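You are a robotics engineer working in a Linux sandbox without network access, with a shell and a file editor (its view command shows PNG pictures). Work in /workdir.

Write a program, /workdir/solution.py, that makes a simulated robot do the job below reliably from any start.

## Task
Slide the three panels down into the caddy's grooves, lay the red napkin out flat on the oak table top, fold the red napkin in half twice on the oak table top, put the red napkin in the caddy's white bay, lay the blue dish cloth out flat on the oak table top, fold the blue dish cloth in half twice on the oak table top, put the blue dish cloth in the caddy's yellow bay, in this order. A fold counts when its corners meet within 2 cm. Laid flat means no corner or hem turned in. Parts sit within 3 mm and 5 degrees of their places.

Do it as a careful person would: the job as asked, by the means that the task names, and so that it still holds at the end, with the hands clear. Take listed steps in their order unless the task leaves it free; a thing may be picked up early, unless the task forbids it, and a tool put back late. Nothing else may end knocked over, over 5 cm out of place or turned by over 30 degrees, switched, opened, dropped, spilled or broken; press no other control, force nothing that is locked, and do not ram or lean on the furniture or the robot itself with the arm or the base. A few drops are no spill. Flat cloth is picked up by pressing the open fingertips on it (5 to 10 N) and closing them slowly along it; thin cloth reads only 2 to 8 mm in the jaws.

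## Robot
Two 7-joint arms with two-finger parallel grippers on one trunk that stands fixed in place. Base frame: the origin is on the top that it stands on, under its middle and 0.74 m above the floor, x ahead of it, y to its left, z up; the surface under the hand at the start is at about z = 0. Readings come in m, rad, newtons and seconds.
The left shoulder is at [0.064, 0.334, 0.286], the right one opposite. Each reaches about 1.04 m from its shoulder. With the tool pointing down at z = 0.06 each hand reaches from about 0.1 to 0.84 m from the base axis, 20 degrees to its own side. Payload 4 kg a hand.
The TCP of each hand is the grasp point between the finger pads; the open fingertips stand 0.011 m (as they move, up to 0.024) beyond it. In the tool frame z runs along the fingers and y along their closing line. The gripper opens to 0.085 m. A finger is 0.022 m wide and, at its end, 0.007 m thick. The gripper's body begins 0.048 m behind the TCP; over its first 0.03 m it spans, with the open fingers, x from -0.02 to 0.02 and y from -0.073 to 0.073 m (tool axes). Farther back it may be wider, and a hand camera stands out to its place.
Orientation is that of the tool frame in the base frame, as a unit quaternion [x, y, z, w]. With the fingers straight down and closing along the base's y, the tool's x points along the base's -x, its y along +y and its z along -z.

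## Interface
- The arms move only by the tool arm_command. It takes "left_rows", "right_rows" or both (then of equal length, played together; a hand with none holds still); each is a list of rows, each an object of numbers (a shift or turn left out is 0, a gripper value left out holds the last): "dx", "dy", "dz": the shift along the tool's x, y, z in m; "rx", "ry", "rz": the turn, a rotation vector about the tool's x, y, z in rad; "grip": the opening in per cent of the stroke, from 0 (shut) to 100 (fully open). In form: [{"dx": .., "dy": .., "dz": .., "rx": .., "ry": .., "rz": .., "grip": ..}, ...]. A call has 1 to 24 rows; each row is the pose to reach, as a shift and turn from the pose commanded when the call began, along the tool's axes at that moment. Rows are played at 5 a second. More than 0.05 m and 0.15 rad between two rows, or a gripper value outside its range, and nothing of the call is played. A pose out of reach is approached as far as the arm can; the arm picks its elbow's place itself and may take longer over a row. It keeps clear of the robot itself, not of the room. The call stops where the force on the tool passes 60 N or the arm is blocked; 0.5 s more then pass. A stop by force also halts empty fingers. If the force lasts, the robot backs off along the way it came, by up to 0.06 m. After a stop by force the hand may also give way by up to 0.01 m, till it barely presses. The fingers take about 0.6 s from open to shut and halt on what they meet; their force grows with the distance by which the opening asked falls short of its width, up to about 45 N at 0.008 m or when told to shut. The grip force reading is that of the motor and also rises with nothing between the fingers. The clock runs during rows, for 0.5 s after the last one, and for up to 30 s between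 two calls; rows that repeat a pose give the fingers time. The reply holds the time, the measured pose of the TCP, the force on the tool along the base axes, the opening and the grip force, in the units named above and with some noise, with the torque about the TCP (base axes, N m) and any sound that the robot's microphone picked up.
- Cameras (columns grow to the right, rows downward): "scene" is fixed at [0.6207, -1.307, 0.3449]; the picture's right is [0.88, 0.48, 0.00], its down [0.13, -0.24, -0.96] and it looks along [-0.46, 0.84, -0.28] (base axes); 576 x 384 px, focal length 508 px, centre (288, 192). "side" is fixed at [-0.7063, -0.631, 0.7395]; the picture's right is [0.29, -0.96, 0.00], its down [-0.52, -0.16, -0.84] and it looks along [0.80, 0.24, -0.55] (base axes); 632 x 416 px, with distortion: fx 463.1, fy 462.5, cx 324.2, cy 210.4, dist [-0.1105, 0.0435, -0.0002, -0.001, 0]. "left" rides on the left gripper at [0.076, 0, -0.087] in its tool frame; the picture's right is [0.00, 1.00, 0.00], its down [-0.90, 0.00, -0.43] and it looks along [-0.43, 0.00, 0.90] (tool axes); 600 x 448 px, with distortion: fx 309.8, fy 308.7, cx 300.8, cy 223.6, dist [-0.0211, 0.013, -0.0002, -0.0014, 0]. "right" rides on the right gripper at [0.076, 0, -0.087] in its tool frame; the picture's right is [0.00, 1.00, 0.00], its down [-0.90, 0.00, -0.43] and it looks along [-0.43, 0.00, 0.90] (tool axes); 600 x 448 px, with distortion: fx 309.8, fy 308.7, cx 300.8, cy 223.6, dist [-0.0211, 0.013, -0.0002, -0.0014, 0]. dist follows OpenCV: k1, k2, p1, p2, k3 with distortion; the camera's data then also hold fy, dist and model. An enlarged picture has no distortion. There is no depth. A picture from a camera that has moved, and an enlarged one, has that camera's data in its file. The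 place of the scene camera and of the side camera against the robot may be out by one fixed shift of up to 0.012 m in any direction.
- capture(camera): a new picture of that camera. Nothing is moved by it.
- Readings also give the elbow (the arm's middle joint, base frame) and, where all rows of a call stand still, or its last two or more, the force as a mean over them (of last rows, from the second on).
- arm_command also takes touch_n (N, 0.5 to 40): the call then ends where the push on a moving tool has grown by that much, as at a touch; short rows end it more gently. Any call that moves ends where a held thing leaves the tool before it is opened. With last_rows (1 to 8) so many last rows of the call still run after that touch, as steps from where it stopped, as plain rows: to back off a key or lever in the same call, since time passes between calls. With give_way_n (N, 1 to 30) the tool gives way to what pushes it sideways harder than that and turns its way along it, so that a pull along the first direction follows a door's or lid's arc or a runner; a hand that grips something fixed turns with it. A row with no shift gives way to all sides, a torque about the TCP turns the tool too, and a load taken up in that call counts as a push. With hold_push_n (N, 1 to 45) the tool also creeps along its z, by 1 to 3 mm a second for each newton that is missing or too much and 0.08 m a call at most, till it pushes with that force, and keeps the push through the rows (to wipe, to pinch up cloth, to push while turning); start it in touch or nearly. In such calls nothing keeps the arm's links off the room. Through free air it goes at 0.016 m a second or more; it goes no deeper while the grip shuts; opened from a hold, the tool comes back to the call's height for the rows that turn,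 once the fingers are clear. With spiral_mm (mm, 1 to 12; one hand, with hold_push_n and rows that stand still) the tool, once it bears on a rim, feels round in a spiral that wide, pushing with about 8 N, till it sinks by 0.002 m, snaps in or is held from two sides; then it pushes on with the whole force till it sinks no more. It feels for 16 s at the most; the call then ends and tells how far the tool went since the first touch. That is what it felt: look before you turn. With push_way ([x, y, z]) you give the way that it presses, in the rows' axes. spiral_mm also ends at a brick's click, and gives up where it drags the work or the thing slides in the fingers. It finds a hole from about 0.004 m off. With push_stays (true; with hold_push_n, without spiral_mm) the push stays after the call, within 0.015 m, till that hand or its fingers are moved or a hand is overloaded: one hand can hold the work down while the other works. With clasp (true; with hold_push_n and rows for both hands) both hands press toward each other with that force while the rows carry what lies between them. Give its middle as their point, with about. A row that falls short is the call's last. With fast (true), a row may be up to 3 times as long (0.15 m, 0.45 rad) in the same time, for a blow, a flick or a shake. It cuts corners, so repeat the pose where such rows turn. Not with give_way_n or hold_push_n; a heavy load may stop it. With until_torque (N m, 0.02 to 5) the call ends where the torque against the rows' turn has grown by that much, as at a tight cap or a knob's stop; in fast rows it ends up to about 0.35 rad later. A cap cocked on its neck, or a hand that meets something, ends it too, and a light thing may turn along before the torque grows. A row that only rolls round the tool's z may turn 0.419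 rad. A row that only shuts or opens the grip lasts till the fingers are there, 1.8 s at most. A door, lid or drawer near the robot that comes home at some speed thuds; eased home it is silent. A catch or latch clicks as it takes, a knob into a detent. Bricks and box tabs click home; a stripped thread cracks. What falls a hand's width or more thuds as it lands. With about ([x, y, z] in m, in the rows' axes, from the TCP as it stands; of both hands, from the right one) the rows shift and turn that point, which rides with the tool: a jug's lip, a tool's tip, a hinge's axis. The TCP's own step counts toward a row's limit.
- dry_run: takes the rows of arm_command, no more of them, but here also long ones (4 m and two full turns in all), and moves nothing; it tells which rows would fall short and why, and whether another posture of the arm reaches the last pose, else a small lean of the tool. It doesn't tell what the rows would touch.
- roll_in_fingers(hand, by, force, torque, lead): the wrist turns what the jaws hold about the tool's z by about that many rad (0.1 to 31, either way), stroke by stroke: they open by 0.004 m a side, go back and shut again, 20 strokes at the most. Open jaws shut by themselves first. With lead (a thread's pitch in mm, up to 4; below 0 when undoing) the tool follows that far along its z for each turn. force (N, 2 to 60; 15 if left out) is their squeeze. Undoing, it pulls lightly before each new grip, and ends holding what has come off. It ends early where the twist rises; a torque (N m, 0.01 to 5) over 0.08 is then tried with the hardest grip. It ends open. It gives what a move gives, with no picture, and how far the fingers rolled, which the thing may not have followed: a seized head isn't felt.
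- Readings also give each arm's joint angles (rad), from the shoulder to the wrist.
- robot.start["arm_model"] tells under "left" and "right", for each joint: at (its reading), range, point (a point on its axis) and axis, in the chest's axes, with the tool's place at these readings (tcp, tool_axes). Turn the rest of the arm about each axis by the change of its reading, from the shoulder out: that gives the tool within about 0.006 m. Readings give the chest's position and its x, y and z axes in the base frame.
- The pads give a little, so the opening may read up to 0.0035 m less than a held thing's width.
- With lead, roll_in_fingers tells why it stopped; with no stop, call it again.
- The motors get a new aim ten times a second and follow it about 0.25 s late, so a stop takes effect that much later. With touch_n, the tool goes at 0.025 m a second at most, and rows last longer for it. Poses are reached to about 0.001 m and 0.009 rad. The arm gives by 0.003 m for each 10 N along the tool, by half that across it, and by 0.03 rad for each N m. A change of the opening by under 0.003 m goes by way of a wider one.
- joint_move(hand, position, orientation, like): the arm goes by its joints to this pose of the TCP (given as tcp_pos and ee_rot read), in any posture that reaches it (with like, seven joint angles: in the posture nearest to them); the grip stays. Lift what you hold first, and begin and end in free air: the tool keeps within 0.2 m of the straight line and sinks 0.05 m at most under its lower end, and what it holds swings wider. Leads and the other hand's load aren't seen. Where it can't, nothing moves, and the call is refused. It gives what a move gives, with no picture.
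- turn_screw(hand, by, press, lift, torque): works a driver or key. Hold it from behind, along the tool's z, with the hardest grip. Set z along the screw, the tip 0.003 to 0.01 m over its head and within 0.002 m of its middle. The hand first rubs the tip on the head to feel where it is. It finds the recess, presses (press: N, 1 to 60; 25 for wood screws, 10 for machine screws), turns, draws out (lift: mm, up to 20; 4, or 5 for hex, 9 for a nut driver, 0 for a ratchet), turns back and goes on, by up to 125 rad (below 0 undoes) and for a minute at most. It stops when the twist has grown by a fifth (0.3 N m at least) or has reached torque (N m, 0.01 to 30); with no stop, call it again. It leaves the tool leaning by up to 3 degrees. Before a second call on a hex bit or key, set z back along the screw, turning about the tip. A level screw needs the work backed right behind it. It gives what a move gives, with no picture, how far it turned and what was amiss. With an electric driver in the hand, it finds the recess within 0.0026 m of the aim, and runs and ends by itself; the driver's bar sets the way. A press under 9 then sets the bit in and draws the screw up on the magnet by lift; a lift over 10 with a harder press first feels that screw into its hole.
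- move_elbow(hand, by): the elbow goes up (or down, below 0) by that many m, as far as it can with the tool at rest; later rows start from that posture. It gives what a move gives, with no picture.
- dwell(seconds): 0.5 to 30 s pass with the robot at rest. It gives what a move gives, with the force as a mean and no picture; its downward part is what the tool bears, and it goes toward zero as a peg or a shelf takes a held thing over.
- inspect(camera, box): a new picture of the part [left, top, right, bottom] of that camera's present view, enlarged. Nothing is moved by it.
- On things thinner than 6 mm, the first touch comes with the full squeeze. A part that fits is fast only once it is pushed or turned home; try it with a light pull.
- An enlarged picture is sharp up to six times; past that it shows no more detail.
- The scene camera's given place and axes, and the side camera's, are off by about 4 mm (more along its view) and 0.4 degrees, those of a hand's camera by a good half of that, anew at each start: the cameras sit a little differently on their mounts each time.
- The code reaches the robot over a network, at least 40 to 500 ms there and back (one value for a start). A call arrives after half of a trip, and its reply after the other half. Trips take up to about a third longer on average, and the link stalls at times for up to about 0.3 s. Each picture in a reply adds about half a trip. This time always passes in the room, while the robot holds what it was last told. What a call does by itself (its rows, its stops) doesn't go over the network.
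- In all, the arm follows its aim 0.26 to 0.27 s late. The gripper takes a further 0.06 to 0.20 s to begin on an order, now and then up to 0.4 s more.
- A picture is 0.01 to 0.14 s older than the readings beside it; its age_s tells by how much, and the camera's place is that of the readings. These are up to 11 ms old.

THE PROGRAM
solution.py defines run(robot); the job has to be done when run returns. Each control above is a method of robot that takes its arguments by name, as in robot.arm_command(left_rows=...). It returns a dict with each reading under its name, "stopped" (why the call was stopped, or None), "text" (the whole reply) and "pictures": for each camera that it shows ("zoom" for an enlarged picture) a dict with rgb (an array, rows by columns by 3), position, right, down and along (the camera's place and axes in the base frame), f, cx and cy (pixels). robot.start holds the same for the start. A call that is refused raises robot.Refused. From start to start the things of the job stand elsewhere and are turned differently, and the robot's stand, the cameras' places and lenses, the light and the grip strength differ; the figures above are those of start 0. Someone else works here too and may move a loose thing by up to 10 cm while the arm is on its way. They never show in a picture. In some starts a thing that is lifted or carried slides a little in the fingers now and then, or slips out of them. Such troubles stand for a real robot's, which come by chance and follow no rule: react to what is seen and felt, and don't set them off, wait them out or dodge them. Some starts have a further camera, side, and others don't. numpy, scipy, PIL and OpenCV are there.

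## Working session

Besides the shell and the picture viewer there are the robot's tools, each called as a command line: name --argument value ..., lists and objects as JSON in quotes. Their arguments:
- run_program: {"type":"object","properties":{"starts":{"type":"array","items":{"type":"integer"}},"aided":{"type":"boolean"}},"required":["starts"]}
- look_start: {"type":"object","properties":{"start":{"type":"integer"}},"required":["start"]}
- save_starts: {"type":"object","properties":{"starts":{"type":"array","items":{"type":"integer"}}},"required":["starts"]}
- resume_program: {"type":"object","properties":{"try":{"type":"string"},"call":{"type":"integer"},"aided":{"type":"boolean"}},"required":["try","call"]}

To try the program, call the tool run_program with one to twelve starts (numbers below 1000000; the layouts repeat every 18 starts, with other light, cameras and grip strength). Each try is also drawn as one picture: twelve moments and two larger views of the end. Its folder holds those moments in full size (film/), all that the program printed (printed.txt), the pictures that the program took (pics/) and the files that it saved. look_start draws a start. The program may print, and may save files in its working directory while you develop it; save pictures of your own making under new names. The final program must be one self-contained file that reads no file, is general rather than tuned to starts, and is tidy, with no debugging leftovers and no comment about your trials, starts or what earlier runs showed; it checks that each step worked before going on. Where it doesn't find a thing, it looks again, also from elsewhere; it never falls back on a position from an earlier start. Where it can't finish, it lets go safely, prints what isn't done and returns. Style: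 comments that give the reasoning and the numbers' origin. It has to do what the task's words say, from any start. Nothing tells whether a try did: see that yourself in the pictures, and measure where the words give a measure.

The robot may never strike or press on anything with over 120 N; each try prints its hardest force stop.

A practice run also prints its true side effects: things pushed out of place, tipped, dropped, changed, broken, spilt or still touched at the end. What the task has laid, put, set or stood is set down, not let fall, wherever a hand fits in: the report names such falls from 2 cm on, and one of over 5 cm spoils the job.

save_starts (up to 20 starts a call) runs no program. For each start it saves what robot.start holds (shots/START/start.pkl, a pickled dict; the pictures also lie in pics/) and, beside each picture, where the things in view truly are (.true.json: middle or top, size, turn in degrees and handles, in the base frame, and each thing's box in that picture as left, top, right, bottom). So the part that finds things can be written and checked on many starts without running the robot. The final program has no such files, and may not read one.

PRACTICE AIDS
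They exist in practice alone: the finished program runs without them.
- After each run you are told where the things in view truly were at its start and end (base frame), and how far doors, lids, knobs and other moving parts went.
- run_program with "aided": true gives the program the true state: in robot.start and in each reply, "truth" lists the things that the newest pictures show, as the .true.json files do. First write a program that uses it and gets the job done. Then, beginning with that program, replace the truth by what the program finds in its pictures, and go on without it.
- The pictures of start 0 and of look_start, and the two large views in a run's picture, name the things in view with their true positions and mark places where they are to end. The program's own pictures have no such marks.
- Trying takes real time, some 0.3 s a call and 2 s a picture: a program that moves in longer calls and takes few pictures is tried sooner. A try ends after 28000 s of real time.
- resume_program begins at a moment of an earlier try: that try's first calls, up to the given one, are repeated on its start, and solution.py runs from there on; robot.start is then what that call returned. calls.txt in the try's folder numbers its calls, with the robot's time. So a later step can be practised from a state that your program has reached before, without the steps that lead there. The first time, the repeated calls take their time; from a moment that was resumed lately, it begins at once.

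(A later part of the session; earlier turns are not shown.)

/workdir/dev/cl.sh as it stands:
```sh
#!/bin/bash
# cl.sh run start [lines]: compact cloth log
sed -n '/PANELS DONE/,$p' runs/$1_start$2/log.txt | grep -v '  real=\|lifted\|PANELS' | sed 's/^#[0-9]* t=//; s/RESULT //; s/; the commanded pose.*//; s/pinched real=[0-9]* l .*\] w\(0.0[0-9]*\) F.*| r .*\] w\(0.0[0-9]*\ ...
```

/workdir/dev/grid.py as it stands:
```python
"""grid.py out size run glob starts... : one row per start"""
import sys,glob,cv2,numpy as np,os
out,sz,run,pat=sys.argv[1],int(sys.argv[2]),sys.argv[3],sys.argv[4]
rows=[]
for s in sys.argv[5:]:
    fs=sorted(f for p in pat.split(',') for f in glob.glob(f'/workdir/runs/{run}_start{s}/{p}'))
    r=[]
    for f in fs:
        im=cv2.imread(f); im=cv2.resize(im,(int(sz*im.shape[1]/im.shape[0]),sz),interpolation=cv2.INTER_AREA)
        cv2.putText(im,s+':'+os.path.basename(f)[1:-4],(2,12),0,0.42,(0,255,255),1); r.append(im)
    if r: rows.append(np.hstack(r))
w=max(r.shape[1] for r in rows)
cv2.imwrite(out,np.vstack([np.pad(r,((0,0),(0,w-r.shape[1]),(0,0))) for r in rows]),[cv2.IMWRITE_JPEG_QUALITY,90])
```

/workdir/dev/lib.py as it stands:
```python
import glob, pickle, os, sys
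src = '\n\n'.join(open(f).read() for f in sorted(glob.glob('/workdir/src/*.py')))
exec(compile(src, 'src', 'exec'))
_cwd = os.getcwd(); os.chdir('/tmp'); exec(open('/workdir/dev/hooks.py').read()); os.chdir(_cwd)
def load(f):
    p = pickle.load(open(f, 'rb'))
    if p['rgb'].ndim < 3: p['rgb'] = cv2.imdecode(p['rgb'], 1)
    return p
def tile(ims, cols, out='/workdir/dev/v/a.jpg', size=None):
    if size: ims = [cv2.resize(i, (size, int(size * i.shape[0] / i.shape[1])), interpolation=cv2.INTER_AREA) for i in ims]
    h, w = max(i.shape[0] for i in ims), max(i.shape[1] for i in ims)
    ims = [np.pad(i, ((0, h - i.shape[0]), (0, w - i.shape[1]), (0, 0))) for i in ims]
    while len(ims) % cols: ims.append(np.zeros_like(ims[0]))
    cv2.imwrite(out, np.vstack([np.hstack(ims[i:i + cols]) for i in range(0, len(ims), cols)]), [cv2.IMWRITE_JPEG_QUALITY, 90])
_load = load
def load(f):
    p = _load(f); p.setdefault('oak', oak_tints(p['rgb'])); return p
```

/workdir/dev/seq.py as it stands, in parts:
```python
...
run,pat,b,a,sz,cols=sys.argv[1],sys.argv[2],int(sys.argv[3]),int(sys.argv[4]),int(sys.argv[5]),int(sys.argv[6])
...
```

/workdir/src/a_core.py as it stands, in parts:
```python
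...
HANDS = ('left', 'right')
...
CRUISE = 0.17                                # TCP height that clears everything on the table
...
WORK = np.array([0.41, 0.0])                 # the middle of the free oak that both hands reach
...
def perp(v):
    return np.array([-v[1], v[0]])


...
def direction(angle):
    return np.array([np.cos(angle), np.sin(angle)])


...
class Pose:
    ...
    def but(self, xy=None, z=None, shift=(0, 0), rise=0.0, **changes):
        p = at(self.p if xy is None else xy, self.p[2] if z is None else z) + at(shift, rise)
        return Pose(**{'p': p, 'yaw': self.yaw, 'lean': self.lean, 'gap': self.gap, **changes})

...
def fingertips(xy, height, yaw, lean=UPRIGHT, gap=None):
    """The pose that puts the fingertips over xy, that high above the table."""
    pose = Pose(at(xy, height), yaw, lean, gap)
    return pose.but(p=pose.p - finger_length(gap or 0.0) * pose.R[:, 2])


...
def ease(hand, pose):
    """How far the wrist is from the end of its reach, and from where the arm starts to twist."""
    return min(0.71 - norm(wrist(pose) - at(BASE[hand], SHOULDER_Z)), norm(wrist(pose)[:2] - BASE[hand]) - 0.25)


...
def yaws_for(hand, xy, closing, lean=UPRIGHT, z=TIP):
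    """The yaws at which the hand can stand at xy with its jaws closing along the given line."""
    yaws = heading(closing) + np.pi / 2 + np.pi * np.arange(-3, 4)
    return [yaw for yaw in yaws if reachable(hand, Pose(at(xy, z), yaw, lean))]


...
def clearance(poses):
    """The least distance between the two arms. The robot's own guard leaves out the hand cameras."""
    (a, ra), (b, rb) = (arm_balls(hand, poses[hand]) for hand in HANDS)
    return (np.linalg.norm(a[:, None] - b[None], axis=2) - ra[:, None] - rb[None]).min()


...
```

View /workdir/dev/v/b.jpg

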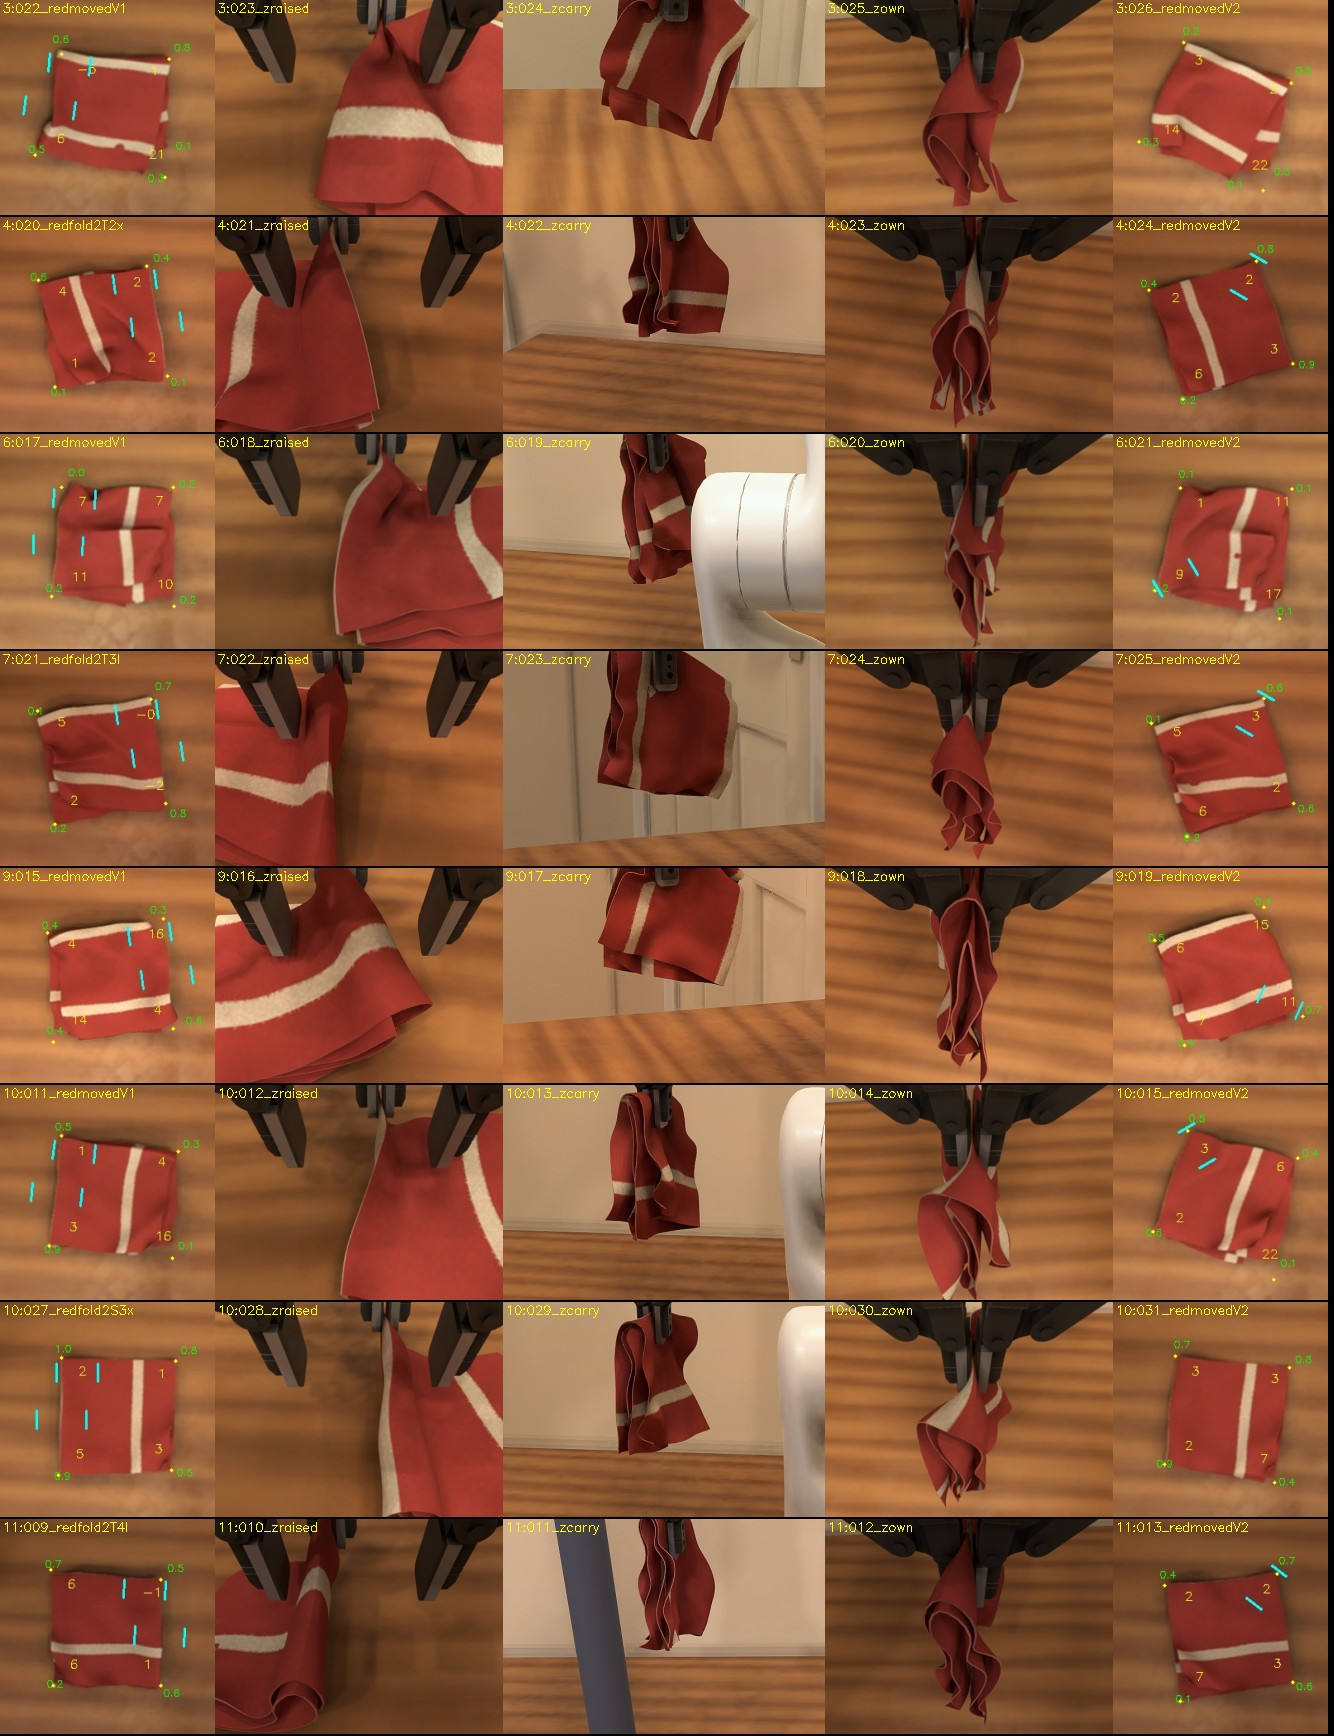

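View /workdir/dev/v/a.jpg

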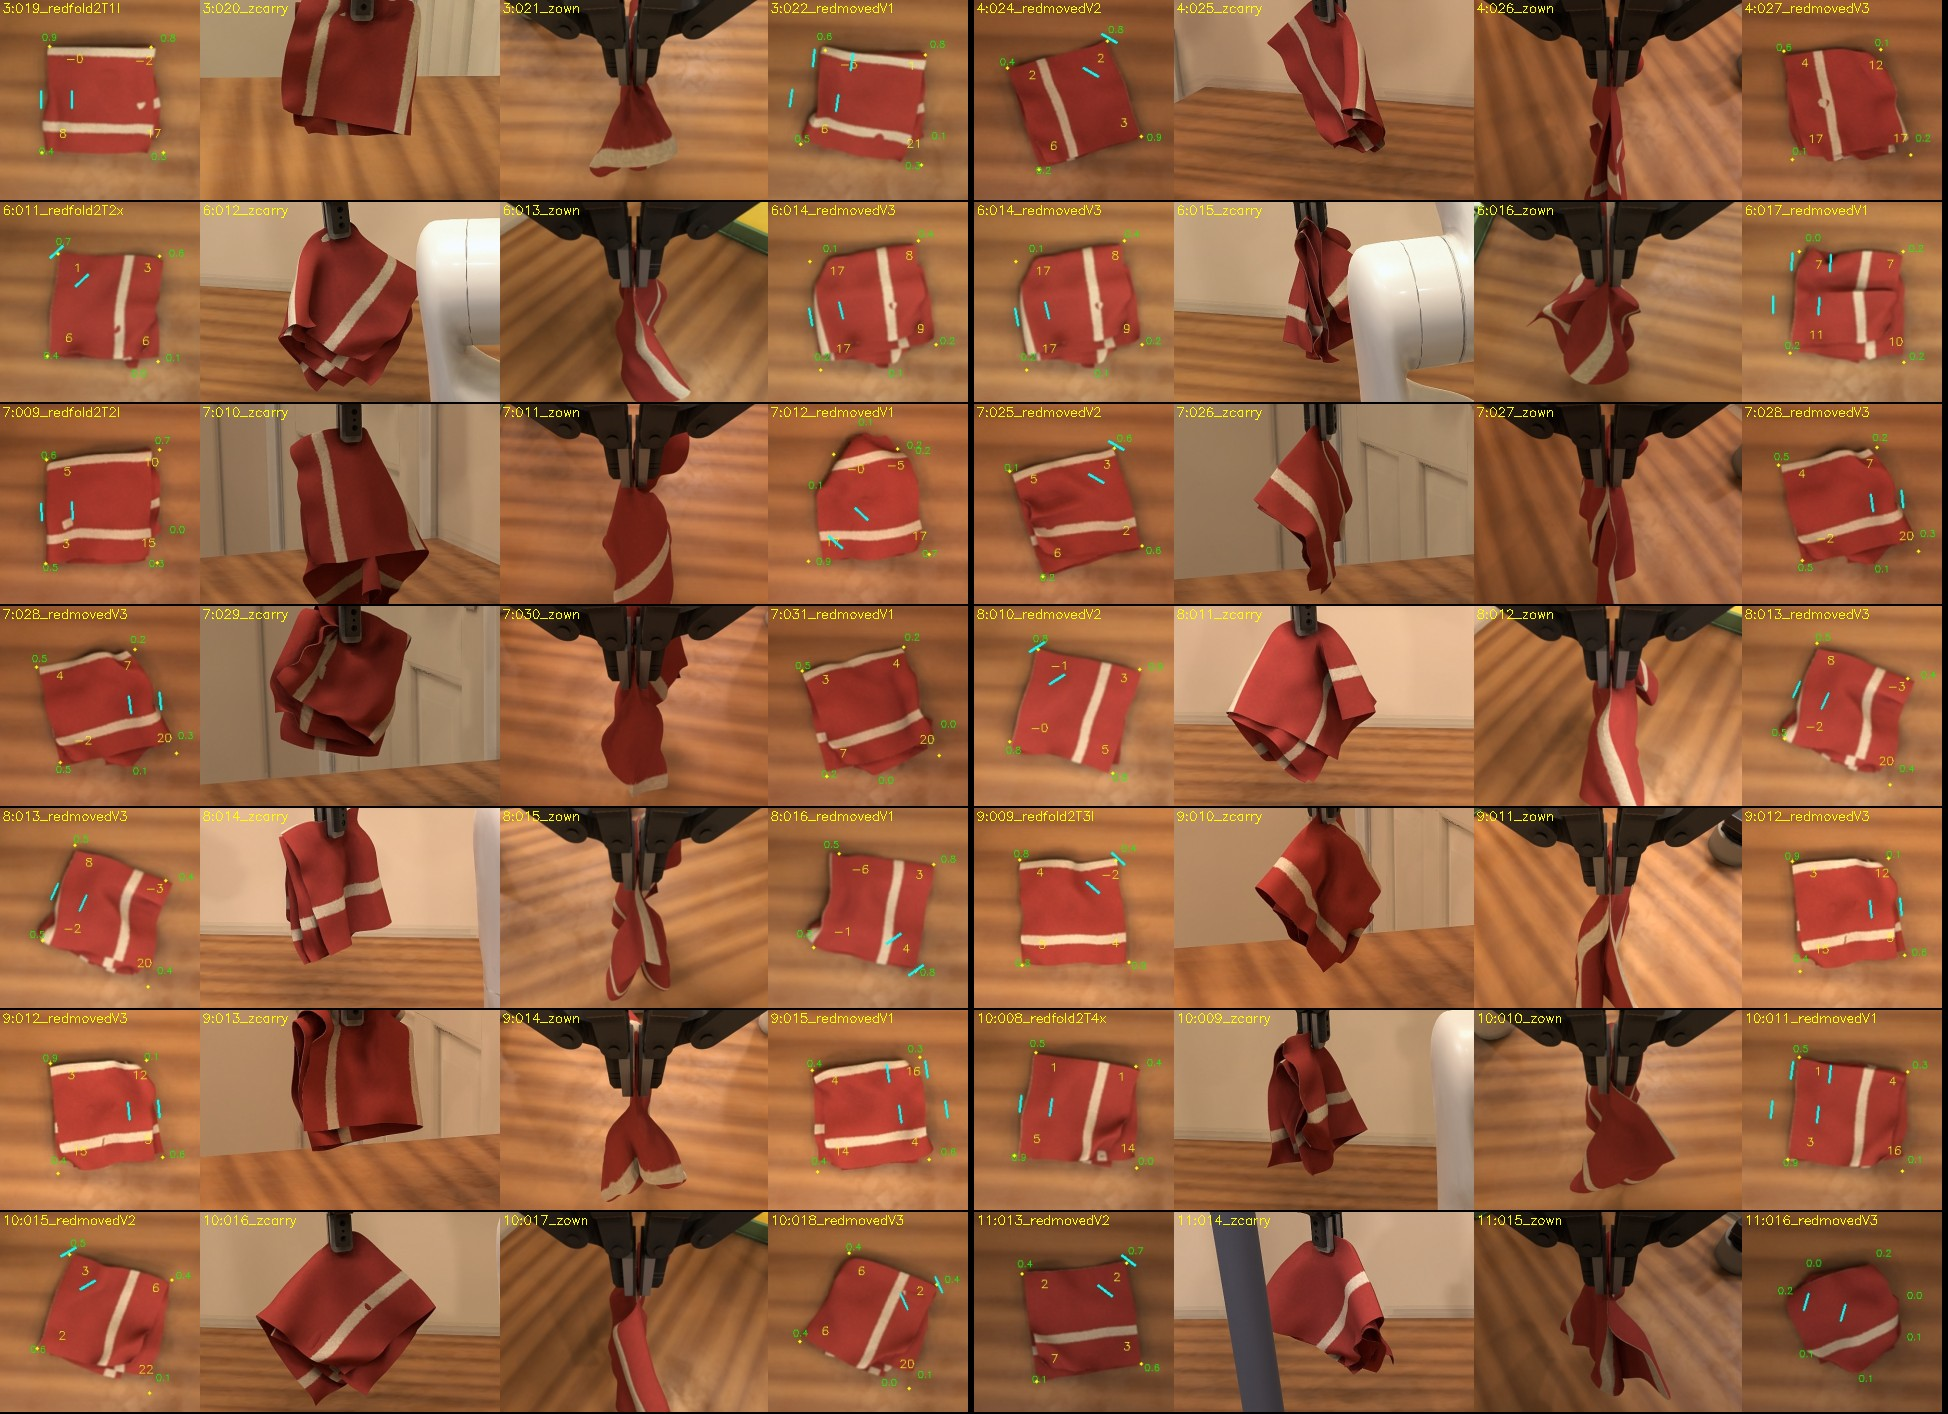

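```bash
cd /workdir
for s in 0 1 2 5; do echo "== $s"; bash dev/cl.sh 020 $s 80 | grep -v UNTW | sed 's/ b .* g/ g/; s/_red/ /' | cut -c1-100; done; python3 dev/grid.py dev/v/a.jpg 135 020 'x*red*.jpg' 0 1 2 5 9 11
```

```text
== 0
8 001  f-1 A269 
39 002 drag f-1 A277  (.019)
78 003 spread f-1 A317  (.028,.028)
109 004 drag f-1 A187  (.025)
139 005 drag f-1 A243  (.022)
172 006 drag f-1 A243  (.024)
208 008  f-1 A236  (.058)
240 009 drag f-1 A232 s 115 248 79 242 m 15 9 -3 20 g17 (.030)
273 010 drag f-1 A240  (.026)
301 011 drag f-1 A274  (.104)
342 012 spread f-1 A304  (.037,.043)
372 013 spread f-1 A300  (.024,.024)
398 014 drag f-1 A298  (.017)
438 015 spread f0 A711 s 273 265 266 268 m 15 13 4 5 g3 (.027,.018)
466 017 fold1 f1 A381 s 137 277 136 280 m 3 3 0 9 g2 (.020,.019)
510 019 fold2S3x f-1 A224  (.015,.021)
542 020 drag f-1 A249 s 94 224 118 230 m -5 19 13 -3 g10 (.027)
542 END real=1500
== 1
8 001  f-1 A222 
37 002 drag f-1 A481  (.023)
78 003 spread f-1 A556  (.017,.077)
93 ['stopped in row 4 (right hand): the held thing left the tool (.028,.069)
93 TROUBLE stopped in row 4 (right hand): the held thing left the tool
114 004 spread f-1 A366 
154 005 spread f-1 A412  (.033,.047)
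188 006 drag f-1 A317  (.031)
212 TROUBLE a pinch missed (.001,.018)
234 007 spread f-1 A318 
276 008 spread f-1 A362  (.077,.084)
308 009 drag f-1 A315  (.018)
344 010 spread f-1 A364  (.019,.019)
377 011 spread f-1 A492  (.022,.015)
412 012 drag f-1 A286  (.015)
448 013 spread f-1 A373  (.025,.027)
482 014 spread f-1 A667 s 262 264 254 276 m -0 26 5 35 g4 (.025,.024)
503 ['stopped in row 3 (right hand): the held thing left the tool (.024,.012)
503 TROUBLE stopped in row 3 (right hand): the held thing left the tool
520 015 spread f0 A693 s 270 273 261 274 m 12 19 7 40 g2
550 017 fold1 f1 A364 s 142 283 131 262 m 11 3 1 15 g9 (.021,.014)
595 019 fold2S3l f-1 A217 s 135 181 148 133 m 5 2 17 2 g7 (.063,.028)
595 END real=1586
== 2
7 001  f-1 A218 
37 002 drag f-1 A440  (.017)
70 003 spread f-1 A631 s 276 239 251 238 m 16 9 -3 2 g3 (.034,.018)
111 004 spread f-1 A692 s 241 270 270 276 m -5 19 9 14 g3 (.020,.030)
149 005 spread f-1 A686 s 237 270 278 271 m 0 14 7 24 g3 (.018,.024)
181 006 spread f-1 A653 s 251 269 235 273 m 7 19 9 5 g2 (.020,.024)
214 007 spread f-1 A636 s 260 269 225 274 m 23 11 10 15 g4 (.025,.092)
254 008 spread f-1 A646 s 249 273 231 272 m 6 21 10 6 g2 (.017,.025)
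290 009 spread f-1 A630 s 239 273 238 270 m 13 16 9 22 g4 (.028,.035)
324 010 spread f-1 A646 s 252 273 233 274 m 13 27 11 9 g3 (.019,.025)
362 011 spread f-1 A640 s 249 270 237 274 m 18 16 9 22 g2 (.026,.033)
397 012 spread f-1 A657 s 239 272 252 272 m 5 29 11 7 g2 (.019,.024)
434 013 spread f-1 A633 s 231 270 241 271 m 7 16 8 8 g6 (.025,.032)
469 014 spread f-1 A666 s 242 273 253 270 m 4 21 10 4 g2 (.018,.023)
512 015 spread f-1 A638 s 236 271 240 270 m 6 16 9 13 g2 (.024,.098)
548 016 spread f-1 A665 s 243 271 250 273 m 4 19 8 5 g2 (.022,.023)
583 017 spread f-1 A653 s 263 253 271 251 m 15 16 29 6 g2 (.029,.027)
623 018 spread f-1 A644 s 250 272 272 247 m 22 2 33 23 g7 (.024,.027)
654 019 spread f-1 A667 s 242 285 280 253 m 17 4 51 10 g6 (.021,.017)
654 END real=1541
== 5
7 001  f-1 A238 
36 002 drag f-1 A238  (.024)
66 003 drag f-1 A217  (.028)
93 004 drag f-1 A205  (.038)
120 005 drag f-1 A222  (.123)
154 006 drag f-1 A224  (.039)
187 007 drag f-1 A220  (.035)
216 008 drag f-1 A274  (.019)
249 009 spread f-1 A400  (.024,.023)
281 010 spread f-1 A431  (.024,.025)
317 011 spread f-1 A324  (.032,.031)
348 012 drag f-1 A191  (.035)
379 013 drag f-1 A243  (.074)
407 014 drag f-1 A230  (.029)
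440 015 drag f-1 A350  (.027)
476 016 spread f-1 A464  (.036,.040)
517 017 spread f0 A705 s 269 265 267 273 m 39 -2 16 7 g2 (.018,.021)
545 019 fold1 f1 A370 s 135 274 137 272 m 10 5 0 6 g3 (.018,.019)
590 022 fold2T1l f2 A198 s 139 138 136 153 m 9 8 0 2 g3 (.030,.605) (.030,.028)
590 END real=1661
```

View /workdir/dev/v/a.jpg

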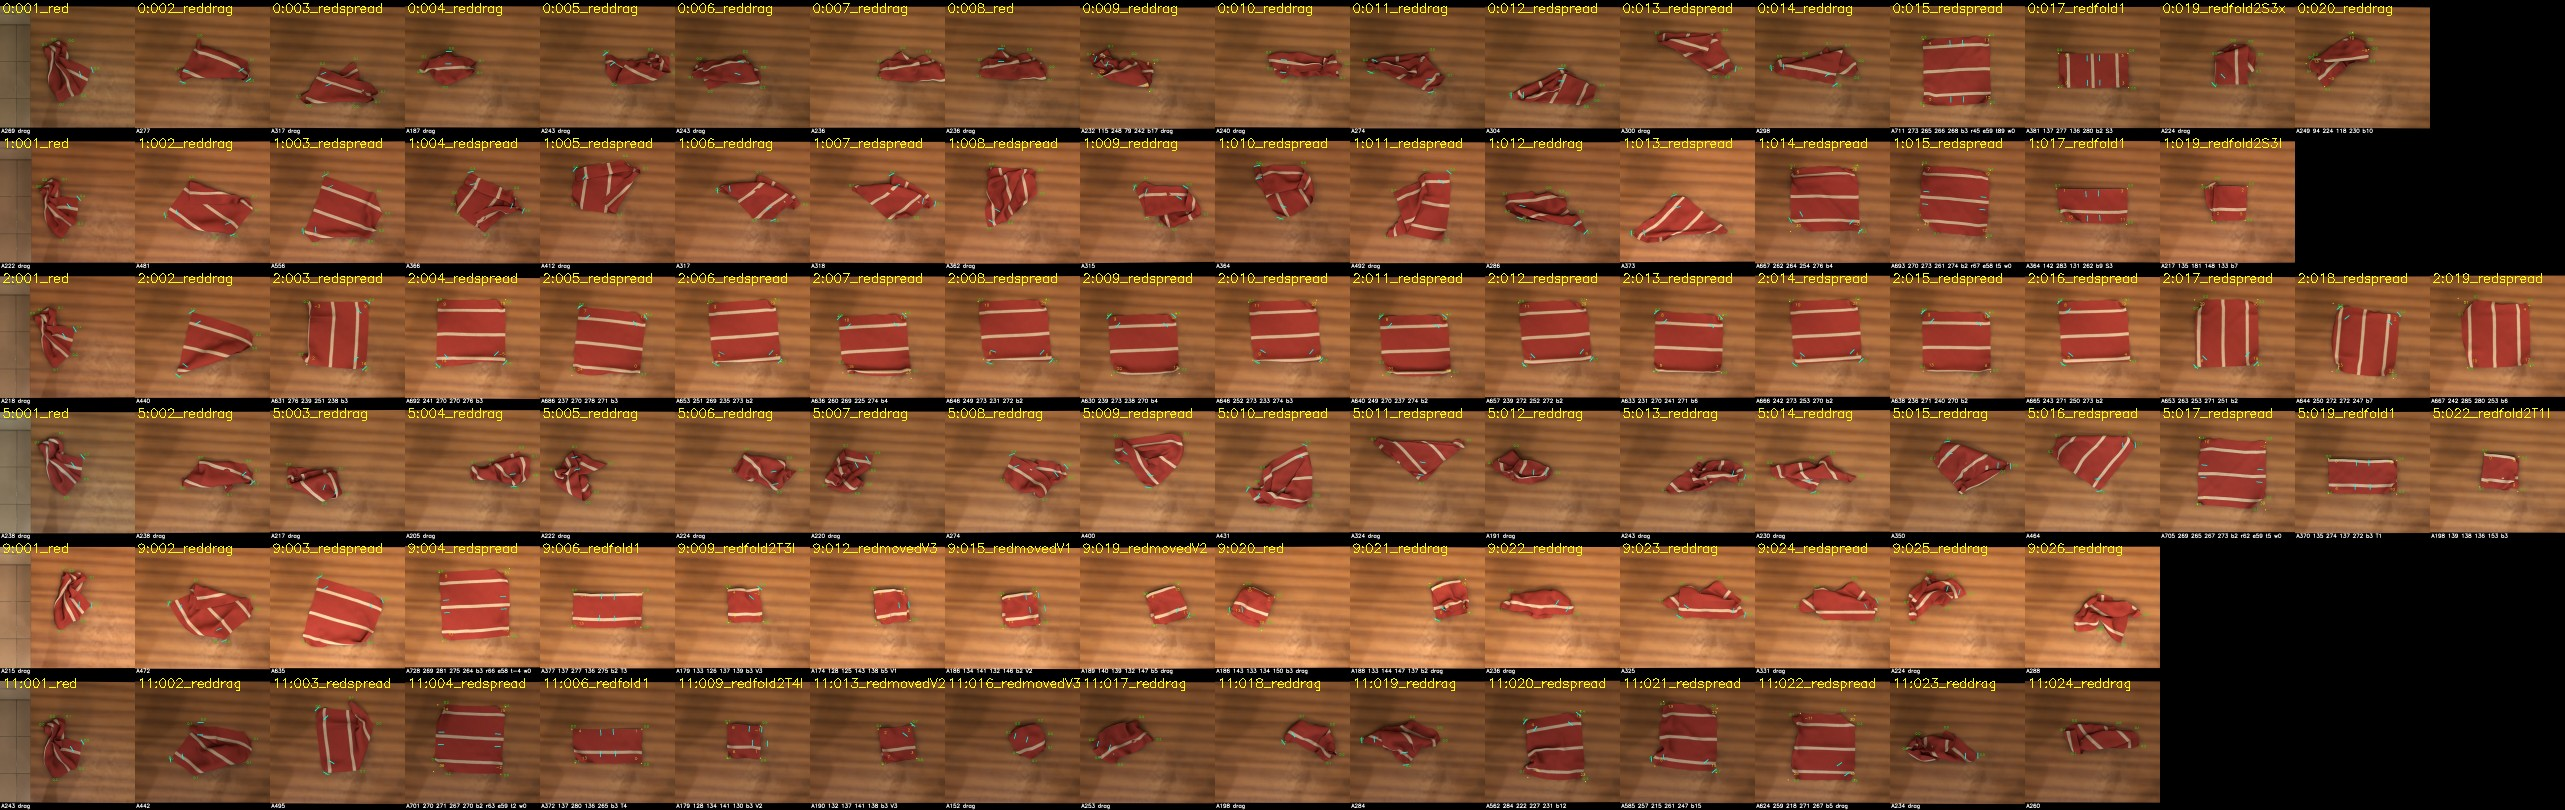

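```bash
cd /workdir && HALF=200 python3 dev/seq.py 020 'x00[2-9]*red*,x01[0-4]*red*' 0 0 270 7 0 5
```

```text
(no output)
```

View /workdir/dev/v/a.jpg

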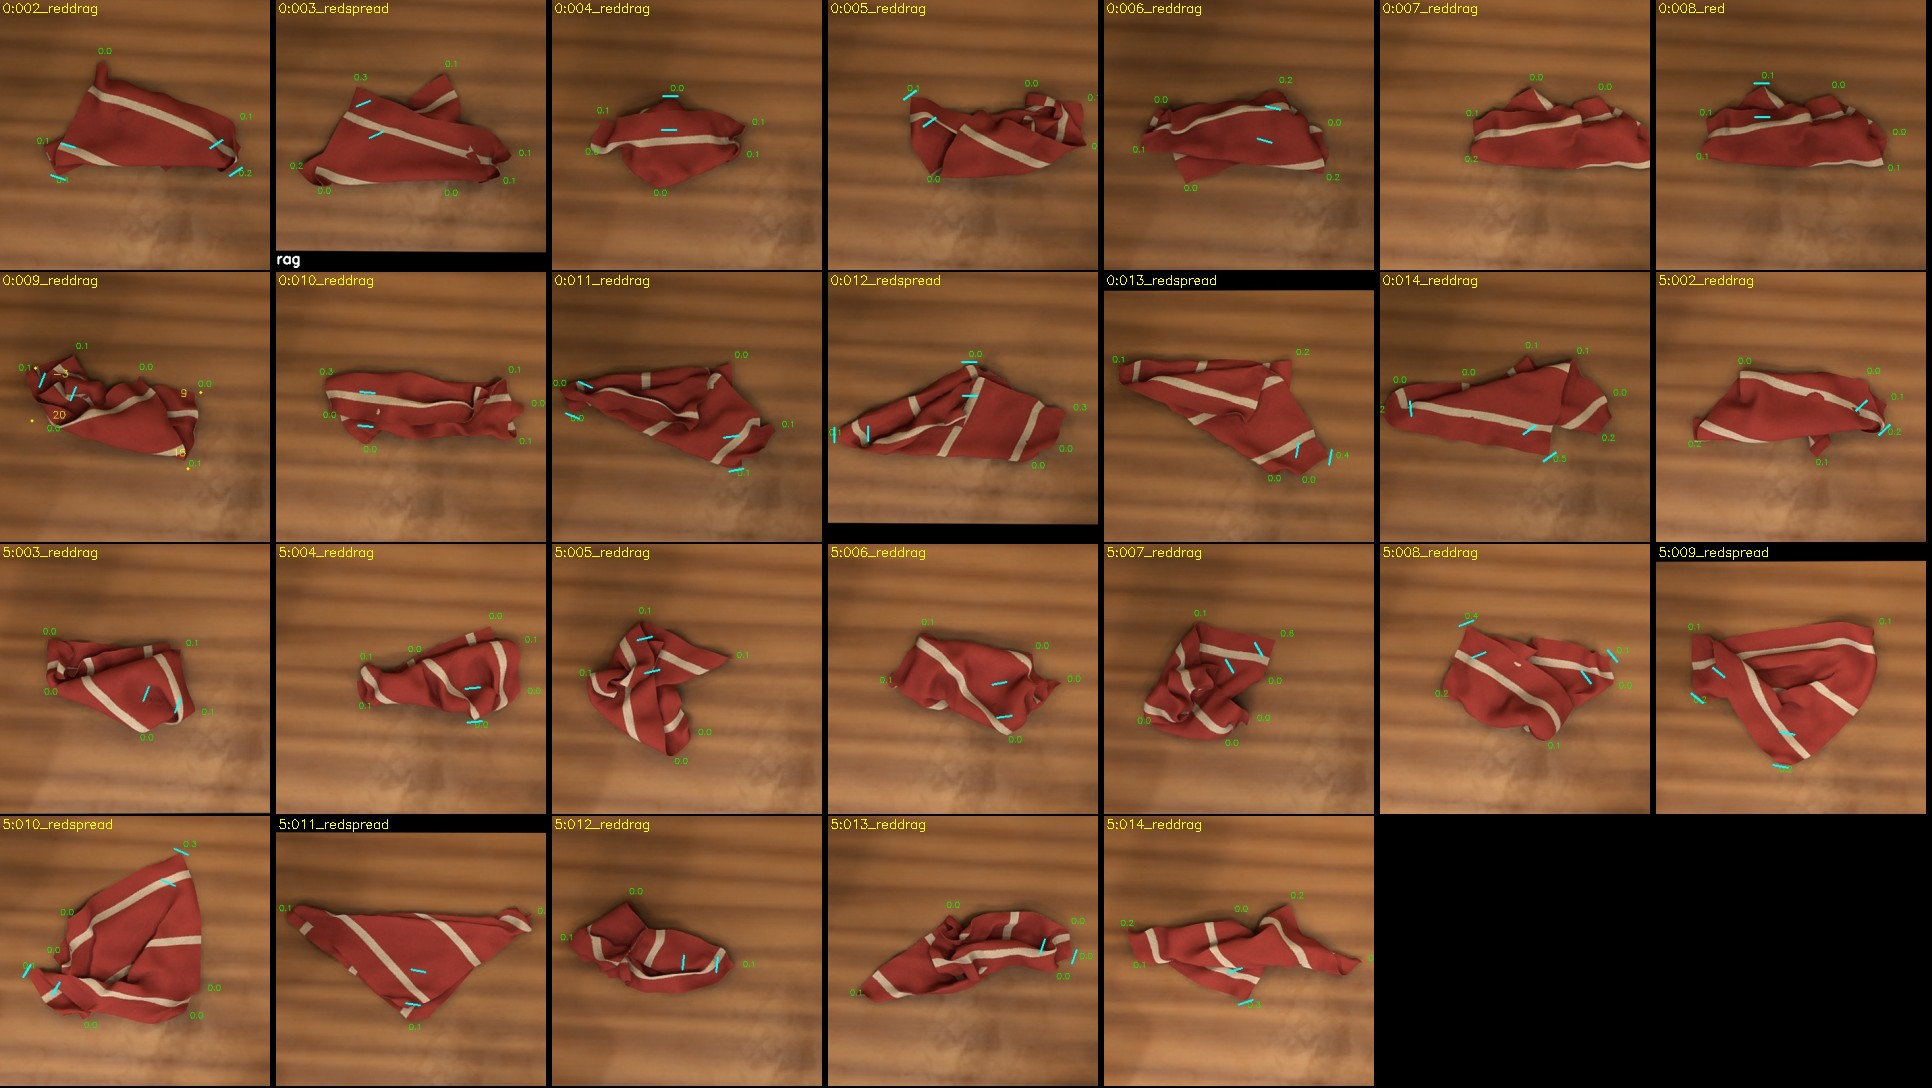

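```bash
cd /workdir && cat > dev/t24.py <<'E'
exec(open('/workdir/dev/lib.py').read())
for splay in (0.33, 0.42):
  print('splay', splay)
  for deg in range(-60, 181, 15):
    along = direction(np.radians(deg)); res = []
    for sg in (1, -1):
        side = sg * perp(along); edge = WORK + 0.068 * side; out = {'left': along, 'right': -along}
        spots = {'left': edge + 0.052 * along - 0.019 * side, 'right': edge - 0.004 * along - 0.002 * side}; best = (-1, 0)
        for yaws in product(*(yaws_for(h, spots[h], side, splay * out[h]) for h in HANDS)):
            g = {h: fingertips(spots[h], 0, y, splay * out[h], 0.05) for h, y in zip(HANDS, yaws)}
            room = min(clearance(g), clearance({**g, 'left': g['left'].but(rise=0.04)}), clearance({h: g[h].but(z=CRUISE) for h in HANDS}))
            best = max(best, (round(1e3 * room), round(1e3 * min(ease(h, g[h]) for h in HANDS))))
        res.append(best)
    print(deg, res)
E
python3 dev/t24.py | paste - - - - - - | cut -c1-220
```

```text
splay 0.33	-60 [(-1, 0), (-1, 0)]	-45 [(-1, 0), (-1, 0)]	-30 [(-1, 0), (-1, 0)]	-15 [(0, 100), (35, 64)]	0 [(35, 128), (35, 75)]
15 [(35, 162), (35, 93)]	30 [(35, 148), (-1, 0)]	45 [(-1, 0), (35, 128)]	60 [(35, 107), (35, 155)]	75 [(35, 102), (35, 186)]	90 [(35, 96), (35, 184)]
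105 [(35, 73), (35, 142)]	120 [(35, 64), (35, 105)]	135 [(-1, 0), (35, 78)]	150 [(35, 98), (35, 65)]	165 [(35, 133), (35, 69)]	180 [(35, 174), (35, 90)]
splay 0.42	-60 [(-1, 0), (-1, 0)]	-45 [(-1, 0), (-1, 0)]	-30 [(-1, 0), (-1, 0)]	-15 [(-1, 0), (39, 39)]	0 [(39, 104), (39, 53)]
15 [(39, 141), (39, 75)]	30 [(39, 124), (-1, 82)]	45 [(-1, 96), (39, 101)]	60 [(39, 80), (39, 131)]	75 [(39, 79), (39, 168)]	90 [(39, 83), (39, 174)]
105 [(39, 52), (39, 125)]	120 [(39, 38), (39, 82)]	135 [(2, 46), (39, 51)]	150 [(39, 73), (39, 38)]	165 [(39, 114), (39, 47)]	180 [(39, 154), (39, 75)]
```

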